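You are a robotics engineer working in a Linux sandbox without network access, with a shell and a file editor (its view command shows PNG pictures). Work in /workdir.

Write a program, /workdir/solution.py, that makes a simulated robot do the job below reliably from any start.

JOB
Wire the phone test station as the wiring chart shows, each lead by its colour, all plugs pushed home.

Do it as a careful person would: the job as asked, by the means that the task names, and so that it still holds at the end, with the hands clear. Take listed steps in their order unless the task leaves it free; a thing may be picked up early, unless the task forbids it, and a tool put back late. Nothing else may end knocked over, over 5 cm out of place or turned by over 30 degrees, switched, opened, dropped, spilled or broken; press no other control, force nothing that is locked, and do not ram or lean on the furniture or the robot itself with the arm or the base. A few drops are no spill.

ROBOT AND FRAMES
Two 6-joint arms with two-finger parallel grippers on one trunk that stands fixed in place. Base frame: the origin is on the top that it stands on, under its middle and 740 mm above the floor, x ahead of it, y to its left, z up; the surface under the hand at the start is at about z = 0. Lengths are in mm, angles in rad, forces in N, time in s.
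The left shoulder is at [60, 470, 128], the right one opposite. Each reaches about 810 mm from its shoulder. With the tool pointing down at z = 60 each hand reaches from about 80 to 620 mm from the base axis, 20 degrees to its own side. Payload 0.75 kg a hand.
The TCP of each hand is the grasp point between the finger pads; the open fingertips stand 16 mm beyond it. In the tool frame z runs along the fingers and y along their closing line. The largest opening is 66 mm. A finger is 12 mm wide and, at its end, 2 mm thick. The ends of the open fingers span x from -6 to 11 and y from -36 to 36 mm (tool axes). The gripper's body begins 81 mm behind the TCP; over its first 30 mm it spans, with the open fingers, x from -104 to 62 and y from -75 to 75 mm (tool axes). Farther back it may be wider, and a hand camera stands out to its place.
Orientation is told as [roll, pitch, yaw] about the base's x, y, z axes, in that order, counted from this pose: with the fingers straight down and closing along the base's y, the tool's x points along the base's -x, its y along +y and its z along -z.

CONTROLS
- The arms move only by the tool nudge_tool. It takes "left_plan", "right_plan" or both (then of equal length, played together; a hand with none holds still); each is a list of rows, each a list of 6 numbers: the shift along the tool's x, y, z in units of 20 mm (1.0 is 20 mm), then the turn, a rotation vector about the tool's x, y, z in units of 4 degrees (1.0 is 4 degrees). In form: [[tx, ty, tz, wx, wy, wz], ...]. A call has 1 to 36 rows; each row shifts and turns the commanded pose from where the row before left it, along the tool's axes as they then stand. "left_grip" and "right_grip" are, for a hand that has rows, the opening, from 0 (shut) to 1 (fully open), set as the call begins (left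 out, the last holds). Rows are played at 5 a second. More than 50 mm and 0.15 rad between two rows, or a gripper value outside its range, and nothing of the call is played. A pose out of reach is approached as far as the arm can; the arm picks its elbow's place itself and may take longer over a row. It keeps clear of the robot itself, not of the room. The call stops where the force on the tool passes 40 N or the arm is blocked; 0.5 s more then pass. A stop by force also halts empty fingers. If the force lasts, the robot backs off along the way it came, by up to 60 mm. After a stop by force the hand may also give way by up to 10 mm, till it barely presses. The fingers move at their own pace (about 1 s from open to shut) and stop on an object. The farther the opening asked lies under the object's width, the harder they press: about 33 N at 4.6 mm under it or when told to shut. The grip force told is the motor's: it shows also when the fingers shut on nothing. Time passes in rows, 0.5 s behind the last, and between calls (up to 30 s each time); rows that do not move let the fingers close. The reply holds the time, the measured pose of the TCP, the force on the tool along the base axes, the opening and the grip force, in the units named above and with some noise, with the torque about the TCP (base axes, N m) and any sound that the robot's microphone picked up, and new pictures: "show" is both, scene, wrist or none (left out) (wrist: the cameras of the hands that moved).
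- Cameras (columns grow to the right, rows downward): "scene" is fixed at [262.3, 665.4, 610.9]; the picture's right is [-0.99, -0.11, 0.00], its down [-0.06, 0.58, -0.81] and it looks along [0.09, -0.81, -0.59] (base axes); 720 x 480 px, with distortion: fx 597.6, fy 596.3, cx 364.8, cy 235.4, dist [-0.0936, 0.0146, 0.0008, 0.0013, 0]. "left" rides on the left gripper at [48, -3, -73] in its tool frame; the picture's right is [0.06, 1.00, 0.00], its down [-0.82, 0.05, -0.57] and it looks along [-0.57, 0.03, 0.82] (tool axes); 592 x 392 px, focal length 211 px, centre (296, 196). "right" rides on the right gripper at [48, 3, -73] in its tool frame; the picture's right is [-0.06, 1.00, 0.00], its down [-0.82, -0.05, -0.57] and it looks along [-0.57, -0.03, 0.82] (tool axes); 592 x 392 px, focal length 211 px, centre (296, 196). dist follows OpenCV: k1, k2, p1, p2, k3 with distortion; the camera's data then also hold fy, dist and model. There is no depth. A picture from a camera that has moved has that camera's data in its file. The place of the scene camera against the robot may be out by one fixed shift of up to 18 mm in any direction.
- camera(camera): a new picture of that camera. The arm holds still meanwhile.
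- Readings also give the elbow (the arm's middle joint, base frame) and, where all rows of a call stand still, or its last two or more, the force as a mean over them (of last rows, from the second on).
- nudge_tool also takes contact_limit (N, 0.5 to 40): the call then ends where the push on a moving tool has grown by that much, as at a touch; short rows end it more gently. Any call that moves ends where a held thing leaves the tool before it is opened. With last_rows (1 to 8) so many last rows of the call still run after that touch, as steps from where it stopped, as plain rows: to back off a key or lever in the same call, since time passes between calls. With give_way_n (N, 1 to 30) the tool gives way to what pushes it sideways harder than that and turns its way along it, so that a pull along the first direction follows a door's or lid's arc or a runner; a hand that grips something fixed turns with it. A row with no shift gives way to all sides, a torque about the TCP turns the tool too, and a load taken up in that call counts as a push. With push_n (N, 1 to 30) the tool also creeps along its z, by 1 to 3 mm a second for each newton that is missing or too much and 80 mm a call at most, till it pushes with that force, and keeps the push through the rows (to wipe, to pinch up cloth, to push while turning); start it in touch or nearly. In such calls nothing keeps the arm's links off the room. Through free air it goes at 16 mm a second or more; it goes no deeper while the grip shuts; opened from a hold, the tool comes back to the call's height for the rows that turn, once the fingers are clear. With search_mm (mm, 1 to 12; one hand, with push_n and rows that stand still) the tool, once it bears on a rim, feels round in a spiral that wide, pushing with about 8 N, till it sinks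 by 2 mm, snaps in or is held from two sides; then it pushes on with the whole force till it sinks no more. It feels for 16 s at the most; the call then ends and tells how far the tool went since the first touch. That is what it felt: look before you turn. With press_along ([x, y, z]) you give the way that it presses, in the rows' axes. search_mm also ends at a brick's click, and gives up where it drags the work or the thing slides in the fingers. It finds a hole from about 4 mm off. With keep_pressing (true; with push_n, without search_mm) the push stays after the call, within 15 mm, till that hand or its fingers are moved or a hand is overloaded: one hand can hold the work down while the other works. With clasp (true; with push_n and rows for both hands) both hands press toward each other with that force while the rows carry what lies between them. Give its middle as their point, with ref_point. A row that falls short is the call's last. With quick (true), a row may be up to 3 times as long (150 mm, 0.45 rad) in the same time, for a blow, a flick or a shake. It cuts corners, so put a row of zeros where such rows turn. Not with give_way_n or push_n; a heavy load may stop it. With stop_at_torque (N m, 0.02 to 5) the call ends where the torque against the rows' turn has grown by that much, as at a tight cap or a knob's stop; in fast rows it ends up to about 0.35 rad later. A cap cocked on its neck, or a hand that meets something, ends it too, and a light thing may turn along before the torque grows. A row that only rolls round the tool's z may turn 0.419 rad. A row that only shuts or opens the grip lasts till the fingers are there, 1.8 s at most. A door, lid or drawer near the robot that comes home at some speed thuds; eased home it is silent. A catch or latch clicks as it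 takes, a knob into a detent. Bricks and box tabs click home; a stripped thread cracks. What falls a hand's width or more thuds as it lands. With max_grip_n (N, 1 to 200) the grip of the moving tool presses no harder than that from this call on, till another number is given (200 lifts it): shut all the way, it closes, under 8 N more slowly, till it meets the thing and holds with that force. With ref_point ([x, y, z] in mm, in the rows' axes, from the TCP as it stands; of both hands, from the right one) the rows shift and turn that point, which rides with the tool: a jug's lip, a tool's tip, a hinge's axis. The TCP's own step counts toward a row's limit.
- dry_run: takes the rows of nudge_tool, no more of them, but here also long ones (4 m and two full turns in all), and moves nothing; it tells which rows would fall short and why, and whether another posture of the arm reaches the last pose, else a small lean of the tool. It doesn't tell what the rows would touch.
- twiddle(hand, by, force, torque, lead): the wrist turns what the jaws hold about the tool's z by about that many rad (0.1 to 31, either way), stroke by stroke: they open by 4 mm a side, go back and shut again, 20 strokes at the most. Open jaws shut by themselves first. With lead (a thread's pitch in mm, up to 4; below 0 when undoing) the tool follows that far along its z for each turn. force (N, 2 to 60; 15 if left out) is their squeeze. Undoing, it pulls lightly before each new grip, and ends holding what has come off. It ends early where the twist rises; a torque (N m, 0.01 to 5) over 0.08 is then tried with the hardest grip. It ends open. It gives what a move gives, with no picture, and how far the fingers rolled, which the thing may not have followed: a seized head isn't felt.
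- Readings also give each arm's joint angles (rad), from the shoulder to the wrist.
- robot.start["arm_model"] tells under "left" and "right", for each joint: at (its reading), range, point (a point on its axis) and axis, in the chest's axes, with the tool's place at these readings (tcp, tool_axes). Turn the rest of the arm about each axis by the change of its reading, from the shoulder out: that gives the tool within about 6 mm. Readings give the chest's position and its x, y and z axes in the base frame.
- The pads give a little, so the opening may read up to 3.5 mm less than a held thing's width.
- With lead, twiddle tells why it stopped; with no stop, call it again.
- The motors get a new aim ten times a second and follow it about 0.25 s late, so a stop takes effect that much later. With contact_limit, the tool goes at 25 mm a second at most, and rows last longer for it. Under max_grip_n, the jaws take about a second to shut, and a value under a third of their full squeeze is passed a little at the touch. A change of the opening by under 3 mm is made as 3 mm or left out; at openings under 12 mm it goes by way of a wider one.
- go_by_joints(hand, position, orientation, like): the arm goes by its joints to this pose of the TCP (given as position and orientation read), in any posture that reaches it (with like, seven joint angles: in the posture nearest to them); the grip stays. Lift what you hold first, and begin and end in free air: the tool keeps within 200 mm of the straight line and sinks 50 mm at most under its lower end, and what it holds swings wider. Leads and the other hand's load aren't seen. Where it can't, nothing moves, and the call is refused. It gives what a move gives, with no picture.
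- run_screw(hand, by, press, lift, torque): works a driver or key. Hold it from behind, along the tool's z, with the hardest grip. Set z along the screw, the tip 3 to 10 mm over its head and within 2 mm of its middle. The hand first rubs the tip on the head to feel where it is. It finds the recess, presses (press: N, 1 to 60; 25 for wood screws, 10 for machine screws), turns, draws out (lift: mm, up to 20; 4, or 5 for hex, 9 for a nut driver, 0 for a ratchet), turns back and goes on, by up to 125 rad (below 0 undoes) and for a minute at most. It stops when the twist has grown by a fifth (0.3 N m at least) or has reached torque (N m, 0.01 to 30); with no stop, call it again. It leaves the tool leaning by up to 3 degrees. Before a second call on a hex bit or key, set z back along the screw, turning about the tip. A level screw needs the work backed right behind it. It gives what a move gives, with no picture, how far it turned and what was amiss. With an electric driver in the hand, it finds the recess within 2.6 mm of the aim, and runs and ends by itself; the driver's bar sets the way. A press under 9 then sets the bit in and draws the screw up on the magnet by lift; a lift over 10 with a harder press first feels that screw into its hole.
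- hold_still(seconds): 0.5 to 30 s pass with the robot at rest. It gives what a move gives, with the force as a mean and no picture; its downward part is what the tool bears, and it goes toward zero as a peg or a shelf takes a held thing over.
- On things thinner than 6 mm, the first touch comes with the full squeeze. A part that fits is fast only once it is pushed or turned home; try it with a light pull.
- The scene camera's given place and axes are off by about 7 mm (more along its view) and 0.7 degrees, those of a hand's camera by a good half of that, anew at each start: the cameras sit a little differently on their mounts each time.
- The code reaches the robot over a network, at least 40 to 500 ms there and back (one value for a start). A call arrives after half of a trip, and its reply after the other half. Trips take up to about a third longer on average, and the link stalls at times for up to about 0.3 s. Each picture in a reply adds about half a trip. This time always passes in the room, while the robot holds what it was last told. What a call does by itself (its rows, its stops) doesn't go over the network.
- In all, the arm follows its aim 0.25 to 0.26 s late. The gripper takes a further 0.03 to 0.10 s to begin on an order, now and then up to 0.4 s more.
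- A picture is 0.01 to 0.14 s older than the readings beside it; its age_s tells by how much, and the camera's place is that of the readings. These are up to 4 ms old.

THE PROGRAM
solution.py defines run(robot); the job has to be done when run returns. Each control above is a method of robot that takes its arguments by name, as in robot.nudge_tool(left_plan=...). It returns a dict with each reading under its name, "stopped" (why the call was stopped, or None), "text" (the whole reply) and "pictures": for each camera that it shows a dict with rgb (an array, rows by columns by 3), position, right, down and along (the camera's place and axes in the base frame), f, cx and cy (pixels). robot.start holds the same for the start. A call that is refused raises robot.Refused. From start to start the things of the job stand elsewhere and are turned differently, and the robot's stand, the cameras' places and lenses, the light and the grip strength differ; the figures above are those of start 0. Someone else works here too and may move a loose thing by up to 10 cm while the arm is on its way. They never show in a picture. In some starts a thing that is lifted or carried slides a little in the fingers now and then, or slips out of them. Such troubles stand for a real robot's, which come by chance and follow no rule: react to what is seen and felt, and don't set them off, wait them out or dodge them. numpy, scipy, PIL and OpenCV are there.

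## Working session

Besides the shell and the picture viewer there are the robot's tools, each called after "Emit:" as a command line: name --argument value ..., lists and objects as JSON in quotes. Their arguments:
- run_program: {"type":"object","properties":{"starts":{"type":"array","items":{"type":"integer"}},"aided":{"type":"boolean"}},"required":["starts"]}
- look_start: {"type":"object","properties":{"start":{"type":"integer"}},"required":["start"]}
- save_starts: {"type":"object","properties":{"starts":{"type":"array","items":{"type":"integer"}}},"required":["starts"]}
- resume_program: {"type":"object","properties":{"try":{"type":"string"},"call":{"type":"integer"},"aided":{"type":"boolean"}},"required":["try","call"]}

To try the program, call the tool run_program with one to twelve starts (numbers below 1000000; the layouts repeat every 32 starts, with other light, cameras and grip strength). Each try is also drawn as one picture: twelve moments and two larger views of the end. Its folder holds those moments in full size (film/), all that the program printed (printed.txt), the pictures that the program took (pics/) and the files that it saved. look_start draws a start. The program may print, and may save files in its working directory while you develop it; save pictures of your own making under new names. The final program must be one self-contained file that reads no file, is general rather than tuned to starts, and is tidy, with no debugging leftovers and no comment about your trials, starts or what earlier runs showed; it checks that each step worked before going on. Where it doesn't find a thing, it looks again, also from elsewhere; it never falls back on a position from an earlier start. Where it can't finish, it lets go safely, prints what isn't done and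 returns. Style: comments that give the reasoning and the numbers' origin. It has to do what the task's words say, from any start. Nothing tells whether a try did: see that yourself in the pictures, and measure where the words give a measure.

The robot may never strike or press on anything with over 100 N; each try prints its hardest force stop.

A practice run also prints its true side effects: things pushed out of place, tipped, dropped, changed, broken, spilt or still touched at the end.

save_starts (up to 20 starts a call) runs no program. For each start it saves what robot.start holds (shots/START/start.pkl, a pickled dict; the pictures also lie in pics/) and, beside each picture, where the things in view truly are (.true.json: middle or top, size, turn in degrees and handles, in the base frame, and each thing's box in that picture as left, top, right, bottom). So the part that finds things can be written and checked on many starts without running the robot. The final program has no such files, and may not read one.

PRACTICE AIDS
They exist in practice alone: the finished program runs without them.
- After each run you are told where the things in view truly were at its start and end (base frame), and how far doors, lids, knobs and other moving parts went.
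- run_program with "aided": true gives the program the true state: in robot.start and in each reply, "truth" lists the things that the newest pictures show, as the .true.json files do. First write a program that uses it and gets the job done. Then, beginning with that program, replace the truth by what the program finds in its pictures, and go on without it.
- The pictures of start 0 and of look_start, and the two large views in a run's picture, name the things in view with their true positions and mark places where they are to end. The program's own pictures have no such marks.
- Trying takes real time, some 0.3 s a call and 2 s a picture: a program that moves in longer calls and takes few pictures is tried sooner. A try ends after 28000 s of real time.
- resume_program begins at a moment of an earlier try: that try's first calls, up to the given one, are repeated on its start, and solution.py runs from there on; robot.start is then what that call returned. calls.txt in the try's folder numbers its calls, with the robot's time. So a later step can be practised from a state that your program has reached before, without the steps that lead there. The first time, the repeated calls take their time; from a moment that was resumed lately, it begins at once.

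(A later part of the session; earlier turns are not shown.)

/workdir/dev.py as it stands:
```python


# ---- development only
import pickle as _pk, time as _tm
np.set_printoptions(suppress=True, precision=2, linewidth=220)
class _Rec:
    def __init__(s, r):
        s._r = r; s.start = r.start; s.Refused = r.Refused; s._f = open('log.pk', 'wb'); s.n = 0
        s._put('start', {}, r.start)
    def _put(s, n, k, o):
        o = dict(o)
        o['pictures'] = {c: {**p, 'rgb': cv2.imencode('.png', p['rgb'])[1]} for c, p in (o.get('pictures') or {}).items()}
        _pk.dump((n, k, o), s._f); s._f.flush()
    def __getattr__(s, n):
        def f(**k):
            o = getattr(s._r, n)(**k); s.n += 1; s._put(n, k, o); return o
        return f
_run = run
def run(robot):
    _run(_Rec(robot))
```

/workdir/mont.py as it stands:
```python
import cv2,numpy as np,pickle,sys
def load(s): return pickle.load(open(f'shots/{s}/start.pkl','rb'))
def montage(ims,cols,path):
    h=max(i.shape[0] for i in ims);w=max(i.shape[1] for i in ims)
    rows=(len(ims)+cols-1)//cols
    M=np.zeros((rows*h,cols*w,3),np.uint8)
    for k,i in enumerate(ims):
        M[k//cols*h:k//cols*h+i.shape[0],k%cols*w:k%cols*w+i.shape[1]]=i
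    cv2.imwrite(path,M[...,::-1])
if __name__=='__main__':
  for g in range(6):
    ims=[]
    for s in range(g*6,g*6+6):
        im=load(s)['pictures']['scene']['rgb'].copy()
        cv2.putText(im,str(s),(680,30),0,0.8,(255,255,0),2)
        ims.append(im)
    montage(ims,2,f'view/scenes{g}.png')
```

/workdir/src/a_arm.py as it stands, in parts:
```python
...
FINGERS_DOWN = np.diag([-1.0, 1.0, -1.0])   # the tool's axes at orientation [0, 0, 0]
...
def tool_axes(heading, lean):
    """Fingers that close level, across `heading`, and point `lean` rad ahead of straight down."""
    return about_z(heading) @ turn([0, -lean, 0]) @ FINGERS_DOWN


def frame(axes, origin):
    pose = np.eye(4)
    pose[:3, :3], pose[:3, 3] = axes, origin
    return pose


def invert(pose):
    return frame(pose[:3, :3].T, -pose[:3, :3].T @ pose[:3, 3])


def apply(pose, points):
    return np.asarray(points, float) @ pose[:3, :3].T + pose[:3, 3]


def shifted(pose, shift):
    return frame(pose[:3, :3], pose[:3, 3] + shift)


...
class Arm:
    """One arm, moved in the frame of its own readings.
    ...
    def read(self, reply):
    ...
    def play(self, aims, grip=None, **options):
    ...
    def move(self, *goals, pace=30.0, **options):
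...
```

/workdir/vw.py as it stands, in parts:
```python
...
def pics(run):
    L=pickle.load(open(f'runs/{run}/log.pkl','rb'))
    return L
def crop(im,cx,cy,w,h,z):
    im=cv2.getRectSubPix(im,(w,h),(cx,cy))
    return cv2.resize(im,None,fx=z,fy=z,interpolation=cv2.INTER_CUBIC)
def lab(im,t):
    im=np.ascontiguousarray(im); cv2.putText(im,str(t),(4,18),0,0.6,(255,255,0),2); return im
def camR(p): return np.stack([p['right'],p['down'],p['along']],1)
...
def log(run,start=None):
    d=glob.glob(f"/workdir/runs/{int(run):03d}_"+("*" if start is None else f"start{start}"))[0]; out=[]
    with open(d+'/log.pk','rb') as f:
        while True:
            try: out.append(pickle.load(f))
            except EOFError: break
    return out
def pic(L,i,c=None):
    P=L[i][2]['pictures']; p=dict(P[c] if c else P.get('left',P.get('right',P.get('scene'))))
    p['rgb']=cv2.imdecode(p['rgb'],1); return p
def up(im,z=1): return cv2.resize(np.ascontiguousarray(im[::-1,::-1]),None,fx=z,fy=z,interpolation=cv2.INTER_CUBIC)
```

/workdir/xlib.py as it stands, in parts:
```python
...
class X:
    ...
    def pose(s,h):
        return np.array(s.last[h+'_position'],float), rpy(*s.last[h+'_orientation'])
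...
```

Emit:
run_program --starts '[2,12]' --aided true

```text
start 2: the program ran to its end; ended at 48 s after 26 calls; force stops 0; side effects: none; picture: runs/007_start2/film.png
truly, at the start (base frame, mm): yellow test lead middle [181.0, 147.0, 2.0]; wide yellow plug middle [302.0, 162.0, 5.0], turned -100.0 degrees; narrow yellow plug middle [288.0, 93.0, 4.0], turned -100.0 degrees; black test lead middle [168.0, 281.0, 2.0]; wide black plug middle [288.0, 299.0, 5.0], turned -98.0 degrees; narrow black plug middle [277.0, 230.0, 4.0], turned -98.0 degrees; red test lead middle [129.0, -288.0, 2.0]; wide red plug middle [203.0, -192.0, 5.0], turned -55.0 degrees; narrow red plug middle [243.0, -250.0, 4.0], turned -55.0 degrees; blue test lead middle [185.0, -17.0, 2.0]; wide blue plug middle [297.0, 31.0, 5.0], turned -84.0 degrees; narrow blue plug middle [303.0, -39.0, 4.0], turned -84.0 degrees; wiring chart middle [540.0, -53.0, 162.0], turned -96.0 degrees; yellow cloth middle [282.0, 623.0, 25.0], its own corners [[323.0, 511.0, 3.0], [307.0, 619.0, 11.0], [169.0, 698.0, 3.0], [367.0, 687.0, 3.0]], 27% lying open
truly, at the end (base frame, mm): yellow test lead middle [181.0, 147.0, 2.0]; wide yellow plug middle [302.0, 162.0, 5.0], turned -100.0 degrees; narrow yellow plug middle [288.0, 93.0, 4.0], turned -100.0 degrees; black test lead middle [168.0, 281.0, 2.0]; wide black plug middle [288.0, 299.0, 5.0], turned -98.0 degrees; narrow black plug middle [277.0, 230.0, 4.0], turned -98.0 degrees; red test lead middle [129.0, -288.0, 2.0]; wide red plug middle [203.0, -192.0, 5.0], turned -55.0 degrees; narrow red plug middle [243.0, -250.0, 4.0], turned -55.0 degrees; blue test lead middle [185.0, -17.0, 2.0]; wide blue plug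 middle [297.0, 31.0, 5.0], turned -84.0 degrees; narrow blue plug middle [303.0, -39.0, 4.0], turned -84.0 degrees; wiring chart middle [540.0, -53.0, 162.0], turned -96.0 degrees

start 12: the program ran to its end; ended at 61 s after 29 calls; force stops 0; side effects: none; picture: runs/007_start12/film.png
truly, at the start (base frame, mm): yellow test lead middle [269.0, 45.0, 3.0]; wide yellow plug middle [385.0, 6.0, 5.0], turned -126.0 degrees; narrow yellow plug middle [342.0, -50.0, 4.0], turned -125.0 degrees; black test lead middle [278.0, 125.0, 3.0]; wide black plug middle [368.0, 205.0, 5.0], turned -65.0 degrees; narrow black plug middle [398.0, 142.0, 4.0], turned -65.0 degrees; red test lead middle [165.0, -195.0, 2.0]; wide red plug middle [281.0, -231.0, 5.0], turned -124.0 degrees; narrow red plug middle [240.0, -289.0, 4.0], turned -124.0 degrees; blue test lead middle [217.0, -77.0, 2.0]; wide blue plug middle [335.0, -103.0, 5.0], turned -119.0 degrees; narrow blue plug middle [300.0, -164.0, 4.0], turned -119.0 degrees; wiring chart middle [667.0, -74.0, 162.0], turned -91.0 degrees
truly, at the end (base frame, mm): yellow test lead middle [269.0, 45.0, 3.0]; wide yellow plug middle [385.0, 6.0, 5.0], turned -126.0 degrees; narrow yellow plug middle [342.0, -50.0, 4.0], turned -125.0 degrees; black test lead middle [278.0, 125.0, 3.0]; wide black plug middle [368.0, 205.0, 5.0], turned -65.0 degrees; narrow black plug middle [398.0, 142.0, 4.0], turned -65.0 degrees; red test lead middle [165.0, -195.0, 2.0]; wide red plug middle [281.0, -231.0, 5.0], turned -124.0 degrees; narrow red plug middle [240.0, -289.0, 4.0], turned -124.0 degrees; blue test lead middle [217.0, -77.0, 2.0]; wide blue plug middle [335.0, -103.0, 5.0], turned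 -119.0 degrees; narrow blue plug middle [300.0, -164.0, 4.0], turned -119.0 degrees; wiring chart middle [667.0, -74.0, 162.0], turned -91.0 degrees; yellow cloth middle [381.0, 523.0, 25.0], its own corners [[423.0, 411.0, 3.0], [407.0, 519.0, 11.0], [269.0, 598.0, 3.0], [467.0, 587.0, 3.0]], 27% lying open
```

```bash
cd /workdir; python3 -c "
from vw import *
ims=[]
for s,i in [(2,4),(2,11),(2,18),(12,4),(12,11),(12,18)]:
    ims.append(lab(up(pic(log(7,s),i)['rgb'][140:320,190:400],2.4),(s,i)))
for s,i in [(2,7),(2,14),(2,21),(12,7),(12,14),(12,21)]:
    ims.append(lab(up(pic(log(7,s),i)['rgb'][80:260,190:400],2.4),(s,i)))
montage(ims,3,'view/a.png')
"
```

```text
(no output)
```

View /workdir/view/a.png

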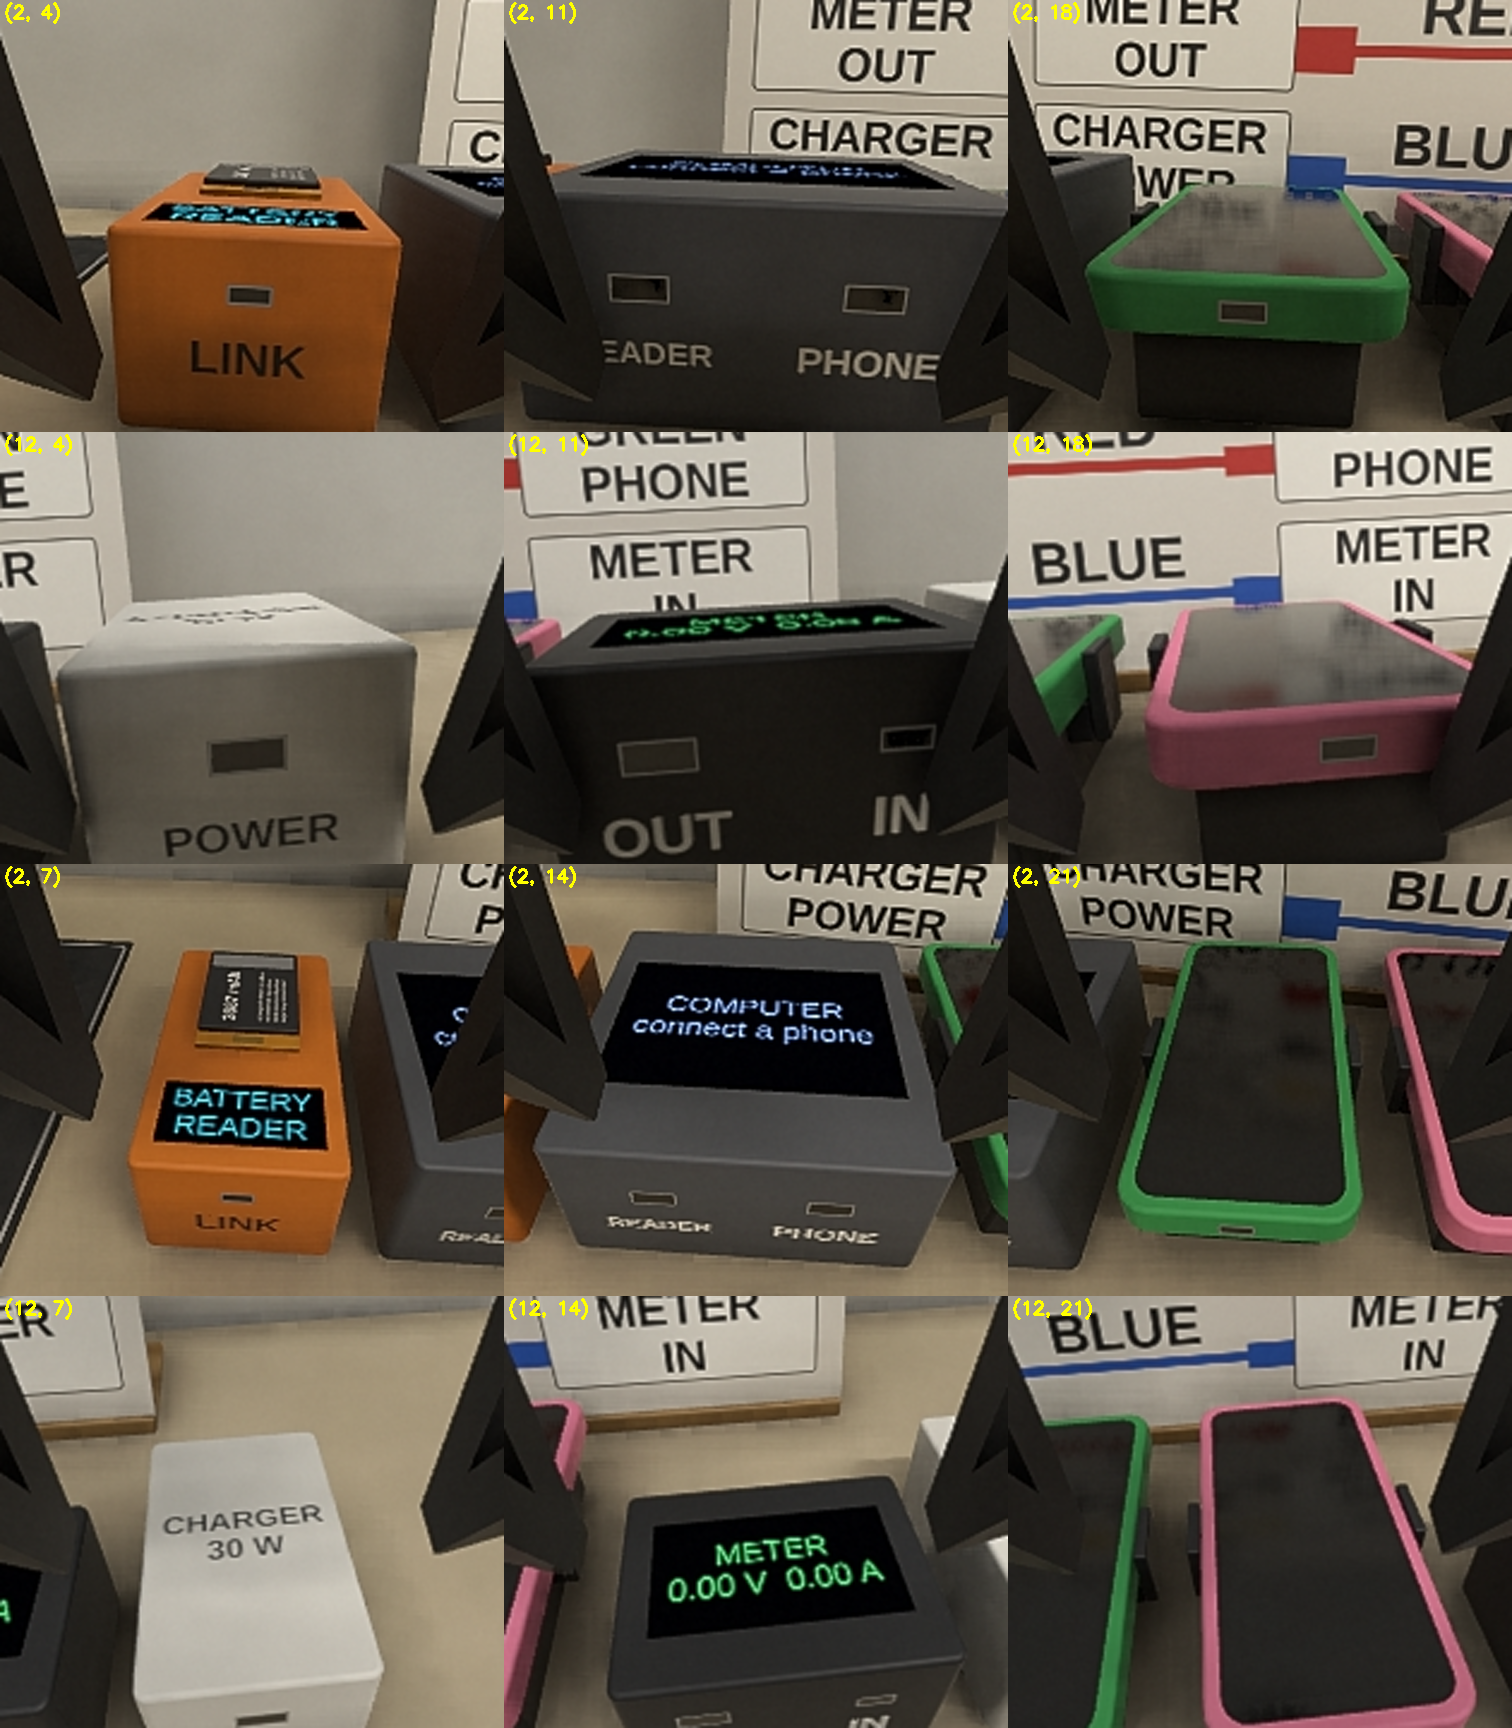

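```bash
cd /workdir; cat > meas.py <<'E'
from vw import *
np.set_printoptions(suppress=True,precision=1,linewidth=200)
def ray(s,i,x,y):
    p=pic(log(7,s),i); hi=y>=864
    u=399.5-(x%504+.5)/2.4; v=(259.5 if hi else 319.5)-(y%432+.5)/2.4
    d=camR(p)@np.array([(u-p['cx']+.5)/p['f'],(v-p['cy']+.5)/p['f'],1]); return p['position'],d/np.linalg.norm(d)
def tri(*rs):
    A=sum(np.eye(3)-np.outer(d,d) for o,d in rs);b=sum((np.eye(3)-np.outer(d,d))@o for o,d in rs);return np.linalg.solve(A,b)
def onz(r,z): return r[0]+r[1]*(z-r[0][2])/r[1][2]
def dev(name,s,a,b,pairs,top):
    P=[tri(ray(s,a,*p),ray(s,b,*q)) for p,q in pairs]; print(name,np.array(P).tolist() and np.round(P,1).tolist())
    print('   top',[onz(ray(s,b,*q),(P[0][2]+P[1][2])/2).round(1).tolist() for q in top])
dev('reader',2,4,7,[((109,230),(130,1163)),((400,240),(349,1175)),((250,296),(237,1197)),((118,424),(146,1245))],[(183,952),(328,957),(154,1141),(329,1150),(324,1087),(166,1080)])
dev('comp',2,11,14,[((556,177),(592,1082)),((956,189),(908,1098)),((639,289),(653,1198)),((876,300),(831,1210)),((524,415),(563,1243))],[(536,1148),(955,1170),(633,932),(893,941),(878,972),(637,963)])
dev('green',2,18,21,[((1086,262),(1120,1200)),((1408,275),(1362,1210)),((1243,312),(1237,1230)),((1243,337),(1237,1242))],[(1190,944),(1335,946),(1133,1197),(1350,1205)])
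dev('charger',12,4,7,[((58,675),(134,1702)),((416,650),(383,1675)),((248,754),(262,1718))],[(153,1440),(315,1432)])
dev('meter',12,11,14,[((590,648),(646,1639)),((940,625),(916,1610)),((658,757),(704,1719)),((908,738),(876,1700))],[(607,1695),(962,1660),(630,1498),(892,1476),(872,1505),(654,1526)])
E
python3 meas.py
```

```text
reader [[343.4, 314.7, 53.0], [342.4, 247.5, 54.3], [341.9, 281.2, 39.1], [342.4, 315.2, 0.6]]
   top [[460.6, 316.1, 53.6], [461.8, 245.9, 53.6], [351.4, 309.1, 53.6], [351.5, 253.2, 53.6], [378.1, 253.1, 53.6], [377.6, 309.9, 53.6]]
comp [[368.9, 220.4, 60.9], [369.3, 113.9, 62.0], [341.9, 194.0, 38.9], [341.3, 137.7, 39.2], [344.4, 230.4, -0.2]]
   top [[342.6, 226.3, 61.4], [343.5, 105.0, 61.4], [464.6, 227.0, 61.4], [467.0, 103.7, 61.4], [440.8, 114.2, 61.4], [439.1, 219.1, 61.4]]
green [[343.6, 80.8, 48.4], [344.7, 10.0, 48.6], [341.0, 45.9, 39.5], [339.9, 45.8, 34.0]]
   top [[484.3, 82.3, 48.5], [487.5, 8.9, 48.5], [344.7, 77.3, 48.5], [346.0, 13.1, 48.5]]
charger [[440.1, -330.4, 57.0], [444.9, -395.2, 57.6], [442.7, -363.0, 39.0]]
   top [[546.2, -330.2, 57.3], [547.2, -397.2, 57.3]]
meter [[456.0, -223.1, 58.3], [460.1, -299.3, 60.0], [442.2, -237.4, 38.7], [445.0, -287.8, 39.0]]
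   top [[441.8, -218.3, 59.2], [444.4, -310.0, 59.2], [511.0, -215.8, 59.2], [515.2, -311.2, 59.2], [501.2, -300.3, 59.2], [497.2, -225.4, 59.2]]
```

```bash
cd /workdir; cat > src/b_shapes.py <<'E'


# ---------------------------------------------------------------- models of what is seen
# A model is a table of points on a thing's edges. Each row: the point (on the axis of the
# edge's rounding), the normals of the two faces that meet there, the rounding's radius, the
# colour weights under which the inside is higher than the outside, and 1 for a flat border
# (there the second normal points outward in the face).

DARK, WARM, RED, GREEN = (-.33, -.33, -.33), (.7, 0, -.7), (.7, -.7, 0), (-.7, .7, 0)
BLUE, YELLOW, WHITE = (-.7, 0, .7), (.35, .35, -.7), (-1.5, 0, 1.7)
X, Y, Z = np.eye(3)


def edge(start, end, first, second, radius, colour, count, flat=0):
    along = np.linspace(start, end, 2 * count + 1)[1::2]
    return np.hstack([along, np.tile(np.r_[first, second, radius, colour, flat], (count, 1))])


def box_edges(low, high, radius, colour, counts, corner=0.0):
    """The twelve edges of a rounded box; `corner` is a larger radius of the upright ones."""
    low, high, rows = np.array(low, float), np.array(high, float), []
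    middle, half, corner = (low + high) / 2, (high - low) / 2, max(corner, radius)
    for a, b, c in ((0, 1, 2), (1, 2, 0), (2, 0, 1)):
        r = corner if a == 2 else radius
        run = np.eye(3)[a] * (half[a] - (radius if a == 2 else corner))
        for first in (np.eye(3)[b], -np.eye(3)[b]):
            for second in (np.eye(3)[c], -np.eye(3)[c]):
                centre = middle + first * (half[b] - r) + second * (half[c] - r)
                rows.append(edge(centre - run, centre + run, first, second, r, colour, counts[a]))
    return np.vstack(rows)


def panel_edges(near, far, width, height, colour, counts, corner=2.0):
    """The border of a level rectangle, such as a screen."""
    rows = []
    for x, out in ((near, -X), (far, X)):
        rows.append(edge((x, corner - width / 2, height), (x, width / 2 - corner, height),
                         Z, out, 0, colour, counts[1], 1))
    for s in (-1, 1):
        rows.append(edge((near + corner, s * width / 2, height), (far - corner, s * width / 2, height),
                         Z, s * Y, 0, colour, counts[0], 1))
    return np.vstack(rows)


class Device:
    """A box of the station. Its frame: under the middle of the front, x into it, z up."""

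    def __init__(self, size, colour, place, screen=None, screen_colour=DARK, foot=0.0,
                 radius=2.5, corner=0.0):
        depth, width, height = size
        self.low, self.high = np.array([0, -width / 2, foot]), np.array([depth, width / 2, height])
        self.place = place
        parts = [box_edges(self.low, self.high, radius, colour, (12, 12, 2 if foot else 6), corner)]
        if screen:
            parts.append(panel_edges(*screen, height, screen_colour, (8, 10), corner or 2.0))
        self.edges = np.vstack(parts)


def make_devices(d):
    def phone(colour, place):
        return Device(d["phone"][:3], colour, place, d["phone"][3:6], -np.array(colour) + np.array(DARK) * .5,
                      foot=d["phone"][6], radius=2.0, corner=10.0)
    return {
        "reader": Device(d["reader"][:3], WARM, 300, d["reader"][3:]),
        "computer": Device(d["computer"][:3], DARK, 185, d["computer"][3:]),
        "green phone": phone(GREEN, 65),
        "pink phone": phone(RED, -42),
        "meter": Device(d["meter"][:3], DARK, -172, d["meter"][3:]),
        "charger": Device(d["charger"], WHITE, -272),
    }


DIMS = {"reader": [120, 70, 54, 9, 35, 56], "computer": [124, 124, 62, 26, 98, 106],
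        "phone": [146, 74, 47, 4, 142, 66, 34], "meter": [72, 94, 59, 14, 57, 76], "charger": [104, 66, 56]}
DEVICES = make_devices(DIMS)


# ---------------------------------------------------------------- pictures

class View:
    """A hand camera's picture, scaled so that the bench top is (1, 1, 1)."""

    def __init__(self, picture, free):
        self.f = picture["f"]
        self.centre = np.array([picture["cx"], picture["cy"]]) - 0.5
        self.free = free
        rgb = picture["rgb"].astype(np.float32)
        self.rgb = rgb / bench_colour(rgb, free)
        self.size = np.array(rgb.shape[1::-1])

    def project(self, points):
        """Pixels of points in the camera's frame."""
        return self.centre + self.f * points[..., :2] / np.maximum(points[..., 2:], 1.0)

    def sample(self, pixels, image=None):
        flat = np.asarray(pixels, np.float32).reshape(-1, 2)
        padded = np.zeros((-(-len(flat) // 1024) * 1024 or 1024, 2), np.float32)
        padded[:len(flat)] = flat
        image = self.rgb if image is None else image
        values = cv2.remap(image, padded.reshape(-1, 1024, 2), None, cv2.INTER_LINEAR)
        return values.reshape((-1,) + image.shape[2:])[:len(flat)].reshape(pixels.shape[:-1] + image.shape[2:])

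    def sees(self, pixels):
        return self.sample(pixels, self.free) > 0.99

    def outline(self, edges, pose):
        """The visible edge points of a model at this pose in the camera's frame: their rows,
        their places in the model, their pixels and the outward directions in the picture."""
        eye = -pose[:3, :3].T @ pose[:3, 3]
        points, first, second, flat = edges[:, :3], edges[:, 3:6], edges[:, 6:9], edges[:, 13] > 0
        tangent = np.cross(first, second)
        ray = points - eye
        ray /= np.linalg.norm(ray, axis=1)[:, None]
        out = np.cross(tangent, ray)
        across = np.linalg.norm(out, axis=1)
        out *= (np.sign(np.sum(out * np.where(flat[:, None], second, first + second), 1))
                / np.maximum(across, 1e-6))[:, None]
        shown = np.where(flat, np.sum(first * ray, 1) < -0.15,
                         (np.sum(out * first, 1) > 0) & (np.sum(out * second, 1) > 0))
        points = points + edges[:, 9:10] * out
        seen = apply(pose, points)
        rows = np.flatnonzero(shown & (across > 0.2) & (seen[:, 2] > 20))
        points, seen = points[rows], seen[rows]
        pixels = self.project(seen)
        run = self.project(seen + tangent[rows] @ pose[:3, :3].T * 0.1) - pixels
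        normals = run[:, ::-1] * [1, -1] / np.maximum(np.linalg.norm(run, axis=1), 1e-9)[:, None]
        outward = self.project(seen + out[rows] @ pose[:3, :3].T * 0.1) - pixels
        return rows, points, pixels, normals * np.sign(np.sum(normals * outward, 1))[:, None]

    def find_edges(self, pixels, normals, colours, reach, least=0.02):
        """For each point, the step in colour nearest to it along its normal: where it lies,
        and whether there is one."""
        steps = np.arange(-reach - 1.5, reach + 1.6, 0.5)
        line = pixels[:, None] + normals[:, None] * steps[:, None]
        side = normals[:, None, ::-1] * [1, -1]
        profile = sum(self.sample(line + k * side) for k in (-1, 0, 1)) / 3
        profile = np.einsum("nsc,nc->ns", profile, colours)
        slope = (profile[:, :-4] - profile[:, 4:]) / 2
        steps = steps[2:-2]
        middle = slope[:, 1:-1]
        peaks = (middle >= slope[:, :-2]) & (middle > slope[:, 2:]) & self.sees(line)[:, 3:-3]
        merit = np.where(peaks, middle, 0) * np.exp(-0.5 * (steps[1:-1] / reach) ** 2 * 2)
        best = merit.argmax(1) + 1
        n = np.arange(len(pixels))
        before, top, after = slope[n, best - 1], slope[n, best], slope[n, best + 1]
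        offset = steps[best] + 0.25 * (before - after) / np.minimum(before - 2 * top + after, -1e-6)
        found = (merit.max(1, initial=0) > 0) & (top > least) & self.sees(pixels)
        return pixels + normals * offset[:, None], found

    def misfit(self, seen, targets, normals):
        """How far points in the camera's frame lie off their edges (pixels), and how that
        changes as they shift along the camera's axes."""
        off = np.sum((self.project(seen) - targets) * normals, 1)
        slope = np.c_[normals, -np.sum(normals * seen[:, :2], 1) / seen[:, 2]] * (self.f / seen[:, 2:])
        return off, slope


def bench_colour(rgb, free):
    """The commonest pale, slightly warm colour in the picture."""
    pixels = rgb[::3, ::3][free[::3, ::3] > 0] + 1
    red, blue = np.log(pixels[:, 0] / pixels[:, 1]), np.log(pixels[:, 2] / pixels[:, 1])
    pale = pixels[(np.abs(red - 0.13) < 0.2) & (np.abs(blue + 0.23) < 0.25) & (pixels[:, 1] > 60)]
    return np.median(pale if len(pale) > 100 else pixels, axis=0).astype(np.float32)


def robust(off, scale):
    """Weights that fade out edges far off the rest."""
    return 1 / (1 + (off / scale) ** 2) ** 2


def hidden(points, eye, low, high):
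    """Whether a box stands between the eye and the points (all in the box's frame)."""
    ray = points - eye
    ray = np.where(np.abs(ray) < 1e-6, 1e-6, ray)
    a, b = (low - eye) / ray, (high - eye) / ray
    enter, leave = np.minimum(a, b).max(1), np.maximum(a, b).min(1)
    return (enter < leave) & (enter < 1) & (leave > 0)
E
cat > x3.py <<'E'


def run(robot):
    for side,s in [('left',1),('right',-1)]:
        a=Arm(robot,side)
        a.move(frame(tool_axes(0,np.radians(-25)),(150,200*s,130)),show='wrist')
        for w in [50,35,20,12,0,66]:
            a.play([a.aim]*5,grip=w,show='wrist')
E
cat src/a_arm.py x3.py dev.py > solution.py
```

```text
(no output)
```

Emit:
run_program --starts '[12]'

```text
start 12: the program ran to its end; ended at 32 s after 14 calls; force stops 0; side effects: none; picture: runs/008_start12/film.png
truly, at the start (base frame, mm): yellow test lead middle [269.0, 45.0, 3.0]; wide yellow plug middle [385.0, 6.0, 5.0], turned -126.0 degrees; narrow yellow plug middle [342.0, -50.0, 4.0], turned -125.0 degrees; black test lead middle [278.0, 125.0, 3.0]; wide black plug middle [368.0, 205.0, 5.0], turned -65.0 degrees; narrow black plug middle [398.0, 142.0, 4.0], turned -65.0 degrees; red test lead middle [165.0, -195.0, 2.0]; wide red plug middle [281.0, -231.0, 5.0], turned -124.0 degrees; narrow red plug middle [240.0, -289.0, 4.0], turned -124.0 degrees; blue test lead middle [217.0, -77.0, 2.0]; wide blue plug middle [335.0, -103.0, 5.0], turned -119.0 degrees; narrow blue plug middle [300.0, -164.0, 4.0], turned -119.0 degrees; wiring chart middle [667.0, -74.0, 162.0], turned -91.0 degrees
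truly, at the end (base frame, mm): yellow test lead middle [269.0, 45.0, 3.0]; wide yellow plug middle [385.0, 6.0, 5.0], turned -126.0 degrees; narrow yellow plug middle [342.0, -50.0, 4.0], turned -125.0 degrees; black test lead middle [278.0, 125.0, 3.0]; wide black plug middle [368.0, 205.0, 5.0], turned -65.0 degrees; narrow black plug middle [398.0, 142.0, 4.0], turned -65.0 degrees; red test lead middle [165.0, -195.0, 2.0]; wide red plug middle [281.0, -231.0, 5.0], turned -124.0 degrees; narrow red plug middle [240.0, -289.0, 4.0], turned -124.0 degrees; blue test lead middle [217.0, -77.0, 2.0]; wide blue plug middle [335.0, -103.0, 5.0], turned -119.0 degrees; narrow blue plug middle [300.0, -164.0, 4.0], turned -119.0 degrees; yellow cloth middle [381.0, 523.0, 25.0], its own corners [[423.0, 411.0, 3.0], [407.0, 519.0, 11.0], [269.0, 598.0, 3.0], [467.0, 587.0, 3.0]], 27% lying open
```

```bash
cd /workdir; python3 -c "
from vw import *
L=log(8)
ims=[]
for i in [8,10,11,12]:
    im=pic(L,i)['rgb']; im=(255*(im/255.)**0.6).astype(np.uint8)
    ims.append(lab(up(im,1.3),(i,L[i][2]['right_gripper_width'])))
montage(ims,2,'view/a.png')
"
```

```text
(no output)
```

View /workdir/view/a.png

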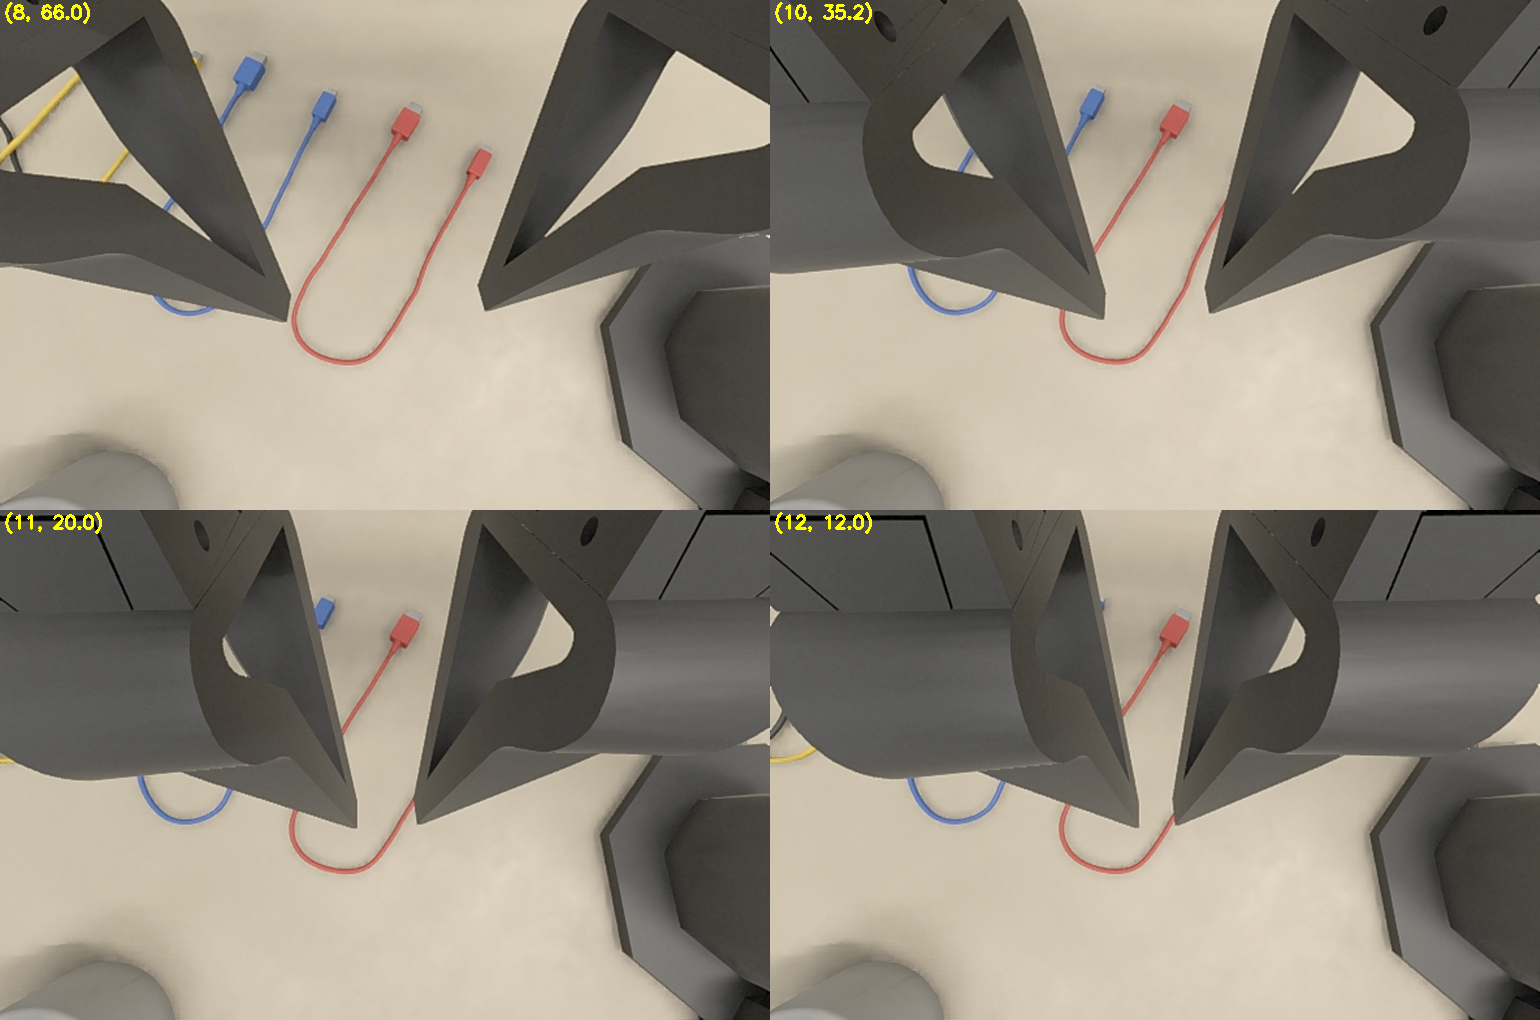

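```bash
cd /workdir; cat > fing.py <<'E'
exec(open('src/a_arm.py').read()+open('src/b_shapes.py').read())
from vw import *
from scipy.optimize import least_squares
np.set_printoptions(suppress=True,precision=2,linewidth=200)
def mount(o,h,p):
    T=frame(Rotation.from_euler("xyz", o[h+"_orientation"]).as_matrix()@FINGERS_DOWN,o[h+'_position'])
    return invert(T)@frame(Rotation.from_matrix(camR(p)).as_matrix(),p['position'])
L=log(8)
p=pic(L,8);M=mount(L[8][2],'right',p)
def ray(x,y): 
    d=M[:3,:3]@np.array([(591.5-x/1.3-295.5)/p['f'],(391.5-y/1.3-195.5)/p['f'],1]);return d
def st(l,r,w):
    a,b=ray(*l),ray(*r)
    # symmetric pair, unknown depth fixed by separation w
    s=np.linalg.lstsq(np.c_[a,-b],[0,w,0],rcond=None)[0];return M[:3,3]+(a*s[0]+b*s[1])/2
print('C',st((287,321),(485,310),66),st((334,319),(440,313),35.2),st((357,317.5),(417,314),20),st((369,317),(406,315),12))
print('B',st((290,295),(479,286),66),st((335,292),(436,289),35.2))
print('carriage',st((260-3,260),(580,238),66+2*20))
# sub-pixel silhouette points along three straight edges, all openings, both hands
data=[]
for h,ids in [('left',range(1,6)),('right',range(8,13))]:
  for i in ids:
    p=pic(L,i);o=L[i][2];data.append((h,mount(o,h,p),o[h+'_gripper_width'],View(p,np.ones((392,592),np.float32))))
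def segs(v):
    C,B,A,D=v[0:3],v[3:6],v[6:9],v[9:12]
    return [(B,A,12),(C,B,3),(C,D,12)]
def pts(v,M,w,t):
    out=[]
    for s in (1,-1):
        for a,b,n in segs(v):
            P=np.linspace(a,b,2*n+3)[2:-1:2];P[:,1]=s*(P[:,1]+w/2);T=(b-a)*[1,s,1]
            out.append((P,T,s))
    Mi=invert(shifted(M,t))
    return [(apply(Mi,P),Mi[:3,:3]@T,s) for P,T,s in out]
C=st((287,321),(485,310),66);B=st((290,295),(479,286),66);t0=np.array([0,C[1],0.])
A=st((190,50),(566,45),66);print('A',A)
v=np.r_[C[0],0,C[2],B[0],0,B[2],A[0],0,A[2],C[0]+5,22,C[2]-30];ts=np.zeros((2,3));ts[1]=-t0
def lines(view,k,P,T,s):
    u=view.project(P);d=view.project(P+T*.01)-u;n=d[:,::-1]*[1,-1]/np.linalg.norm(d,axis=1)[:,None]
    ref=np.array([-s,0]) if k%3<2 else np.array([0,-1])
    return u,n*np.sign(n@ref)[:,None]
for reach in [25,15,8,4,3,2]:
    Ms=[]
    for h,M,w,view in data:
        m=[]
        for k,(P,T,s) in enumerate(pts(v,M,w,ts[int(h=='right')])):
            u,n=lines(view,k,P,T,s);t,f=view.find_edges(u,n,np.tile(DARK,(len(u),1)),reach,0.12);m.append((t,n,f))
        Ms.append(m)
    v0=v.copy()
    def res(x):
        r=[]
        for (h,M,w,view),m in zip(data,Ms):
            for (P,T,s),(t,n,f) in zip(pts(x[:12],M,w,x[12:].reshape(2,3)[int(h=='right')]),m): r.append(((view.project(P)-t)*n).sum(1)*f)
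        return np.r_[np.concatenate(r),(x[:12]-v0)*.05,x[12:]*.01]
    s=least_squares(res,np.r_[v,ts.ravel()],loss='cauchy',f_scale=reach/6);v=s.x[:12];ts=s.x[12:].reshape(2,3)
    print(v,ts.ravel(),np.median(abs(s.fun[s.fun!=0])),(s.fun!=0).mean())
E
python3 fing.py
```

```text
C [10.88 -0.33 12.91] [11.18 -0.34 12.68] [10.98 -0.28 12.95] [12.01 -0.33 10.68]
B [ 2.02 -0.35 12.03] [ 2.11 -0.4  11.9 ]
carriage [ -5.38 -12.63  -1.41]
A [-10.55  -0.54 -54.89]
[ 12.98   0.4   11.29   3.13  -0.12   8.82 -18.77   7.2  -39.59  20.54  16.69 -26.51] [  5.53   3.16 -12.53   1.78   0.61  -4.13] 0.37232762934310126 0.9713261648745519
[ 12.64   0.42  13.06   2.95  -0.02  11.04 -17.87   5.84 -43.6   19.9   19.31 -26.  ] [  4.95   3.   -10.65   1.38   0.55  -2.2 ] 0.29051299390844754 0.9874551971326165
[ 12.97   0.44  17.23   3.12   0.05  15.32 -20.38   6.56 -49.1   21.61  22.44 -28.81] [ 5.3   2.96 -6.55  1.76  0.57  1.72] 0.2949656582036937 0.9838709677419355
[  11.72    0.64   19.81    2.06    0.06   17.76  -56.7    16.34 -143.62   31.57   50.35  -85.18] [ 4.24  2.87 -4.31  0.71  0.61  3.87] 0.2761605313871556 0.9659498207885304
[  10.97    0.6    20.34    0.63    0.29   19.05  -53.64   14.96 -145.06   30.79   50.31  -85.58] [ 3.48  2.91 -3.89 -0.17  0.61  4.49] 0.28031690743564036 0.514336917562724
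[  10.92    0.59   20.3     0.35    0.33   19.03  -53.15   14.86 -145.07   30.52   50.48  -85.54] [ 3.39  2.94 -3.84 -0.26  0.61  4.46] 0.27321201060170763 0.5089605734767025
```

```bash
cd /workdir; python3 -c "
from vw import *
L=pics('004_start0');M=pics('005_start0')
def g(L,i): 
    p=L[i][2]['pictures']; return p.get('left',p.get('right'))['rgb'][::-1,::-1].copy()
ims=[crop(g(L,9),295,235,80,80,6),crop(g(L,9),420,265,80,80,6),crop(g(L,7),440,325,80,80,6),crop(g(L,3),280,268,80,80,6),crop(g(M,41),283,238,80,80,6),crop(g(M,45),305,262,80,80,6)]
montage(ims,3,'view/a.png')
"
```

```text
(no output)
```

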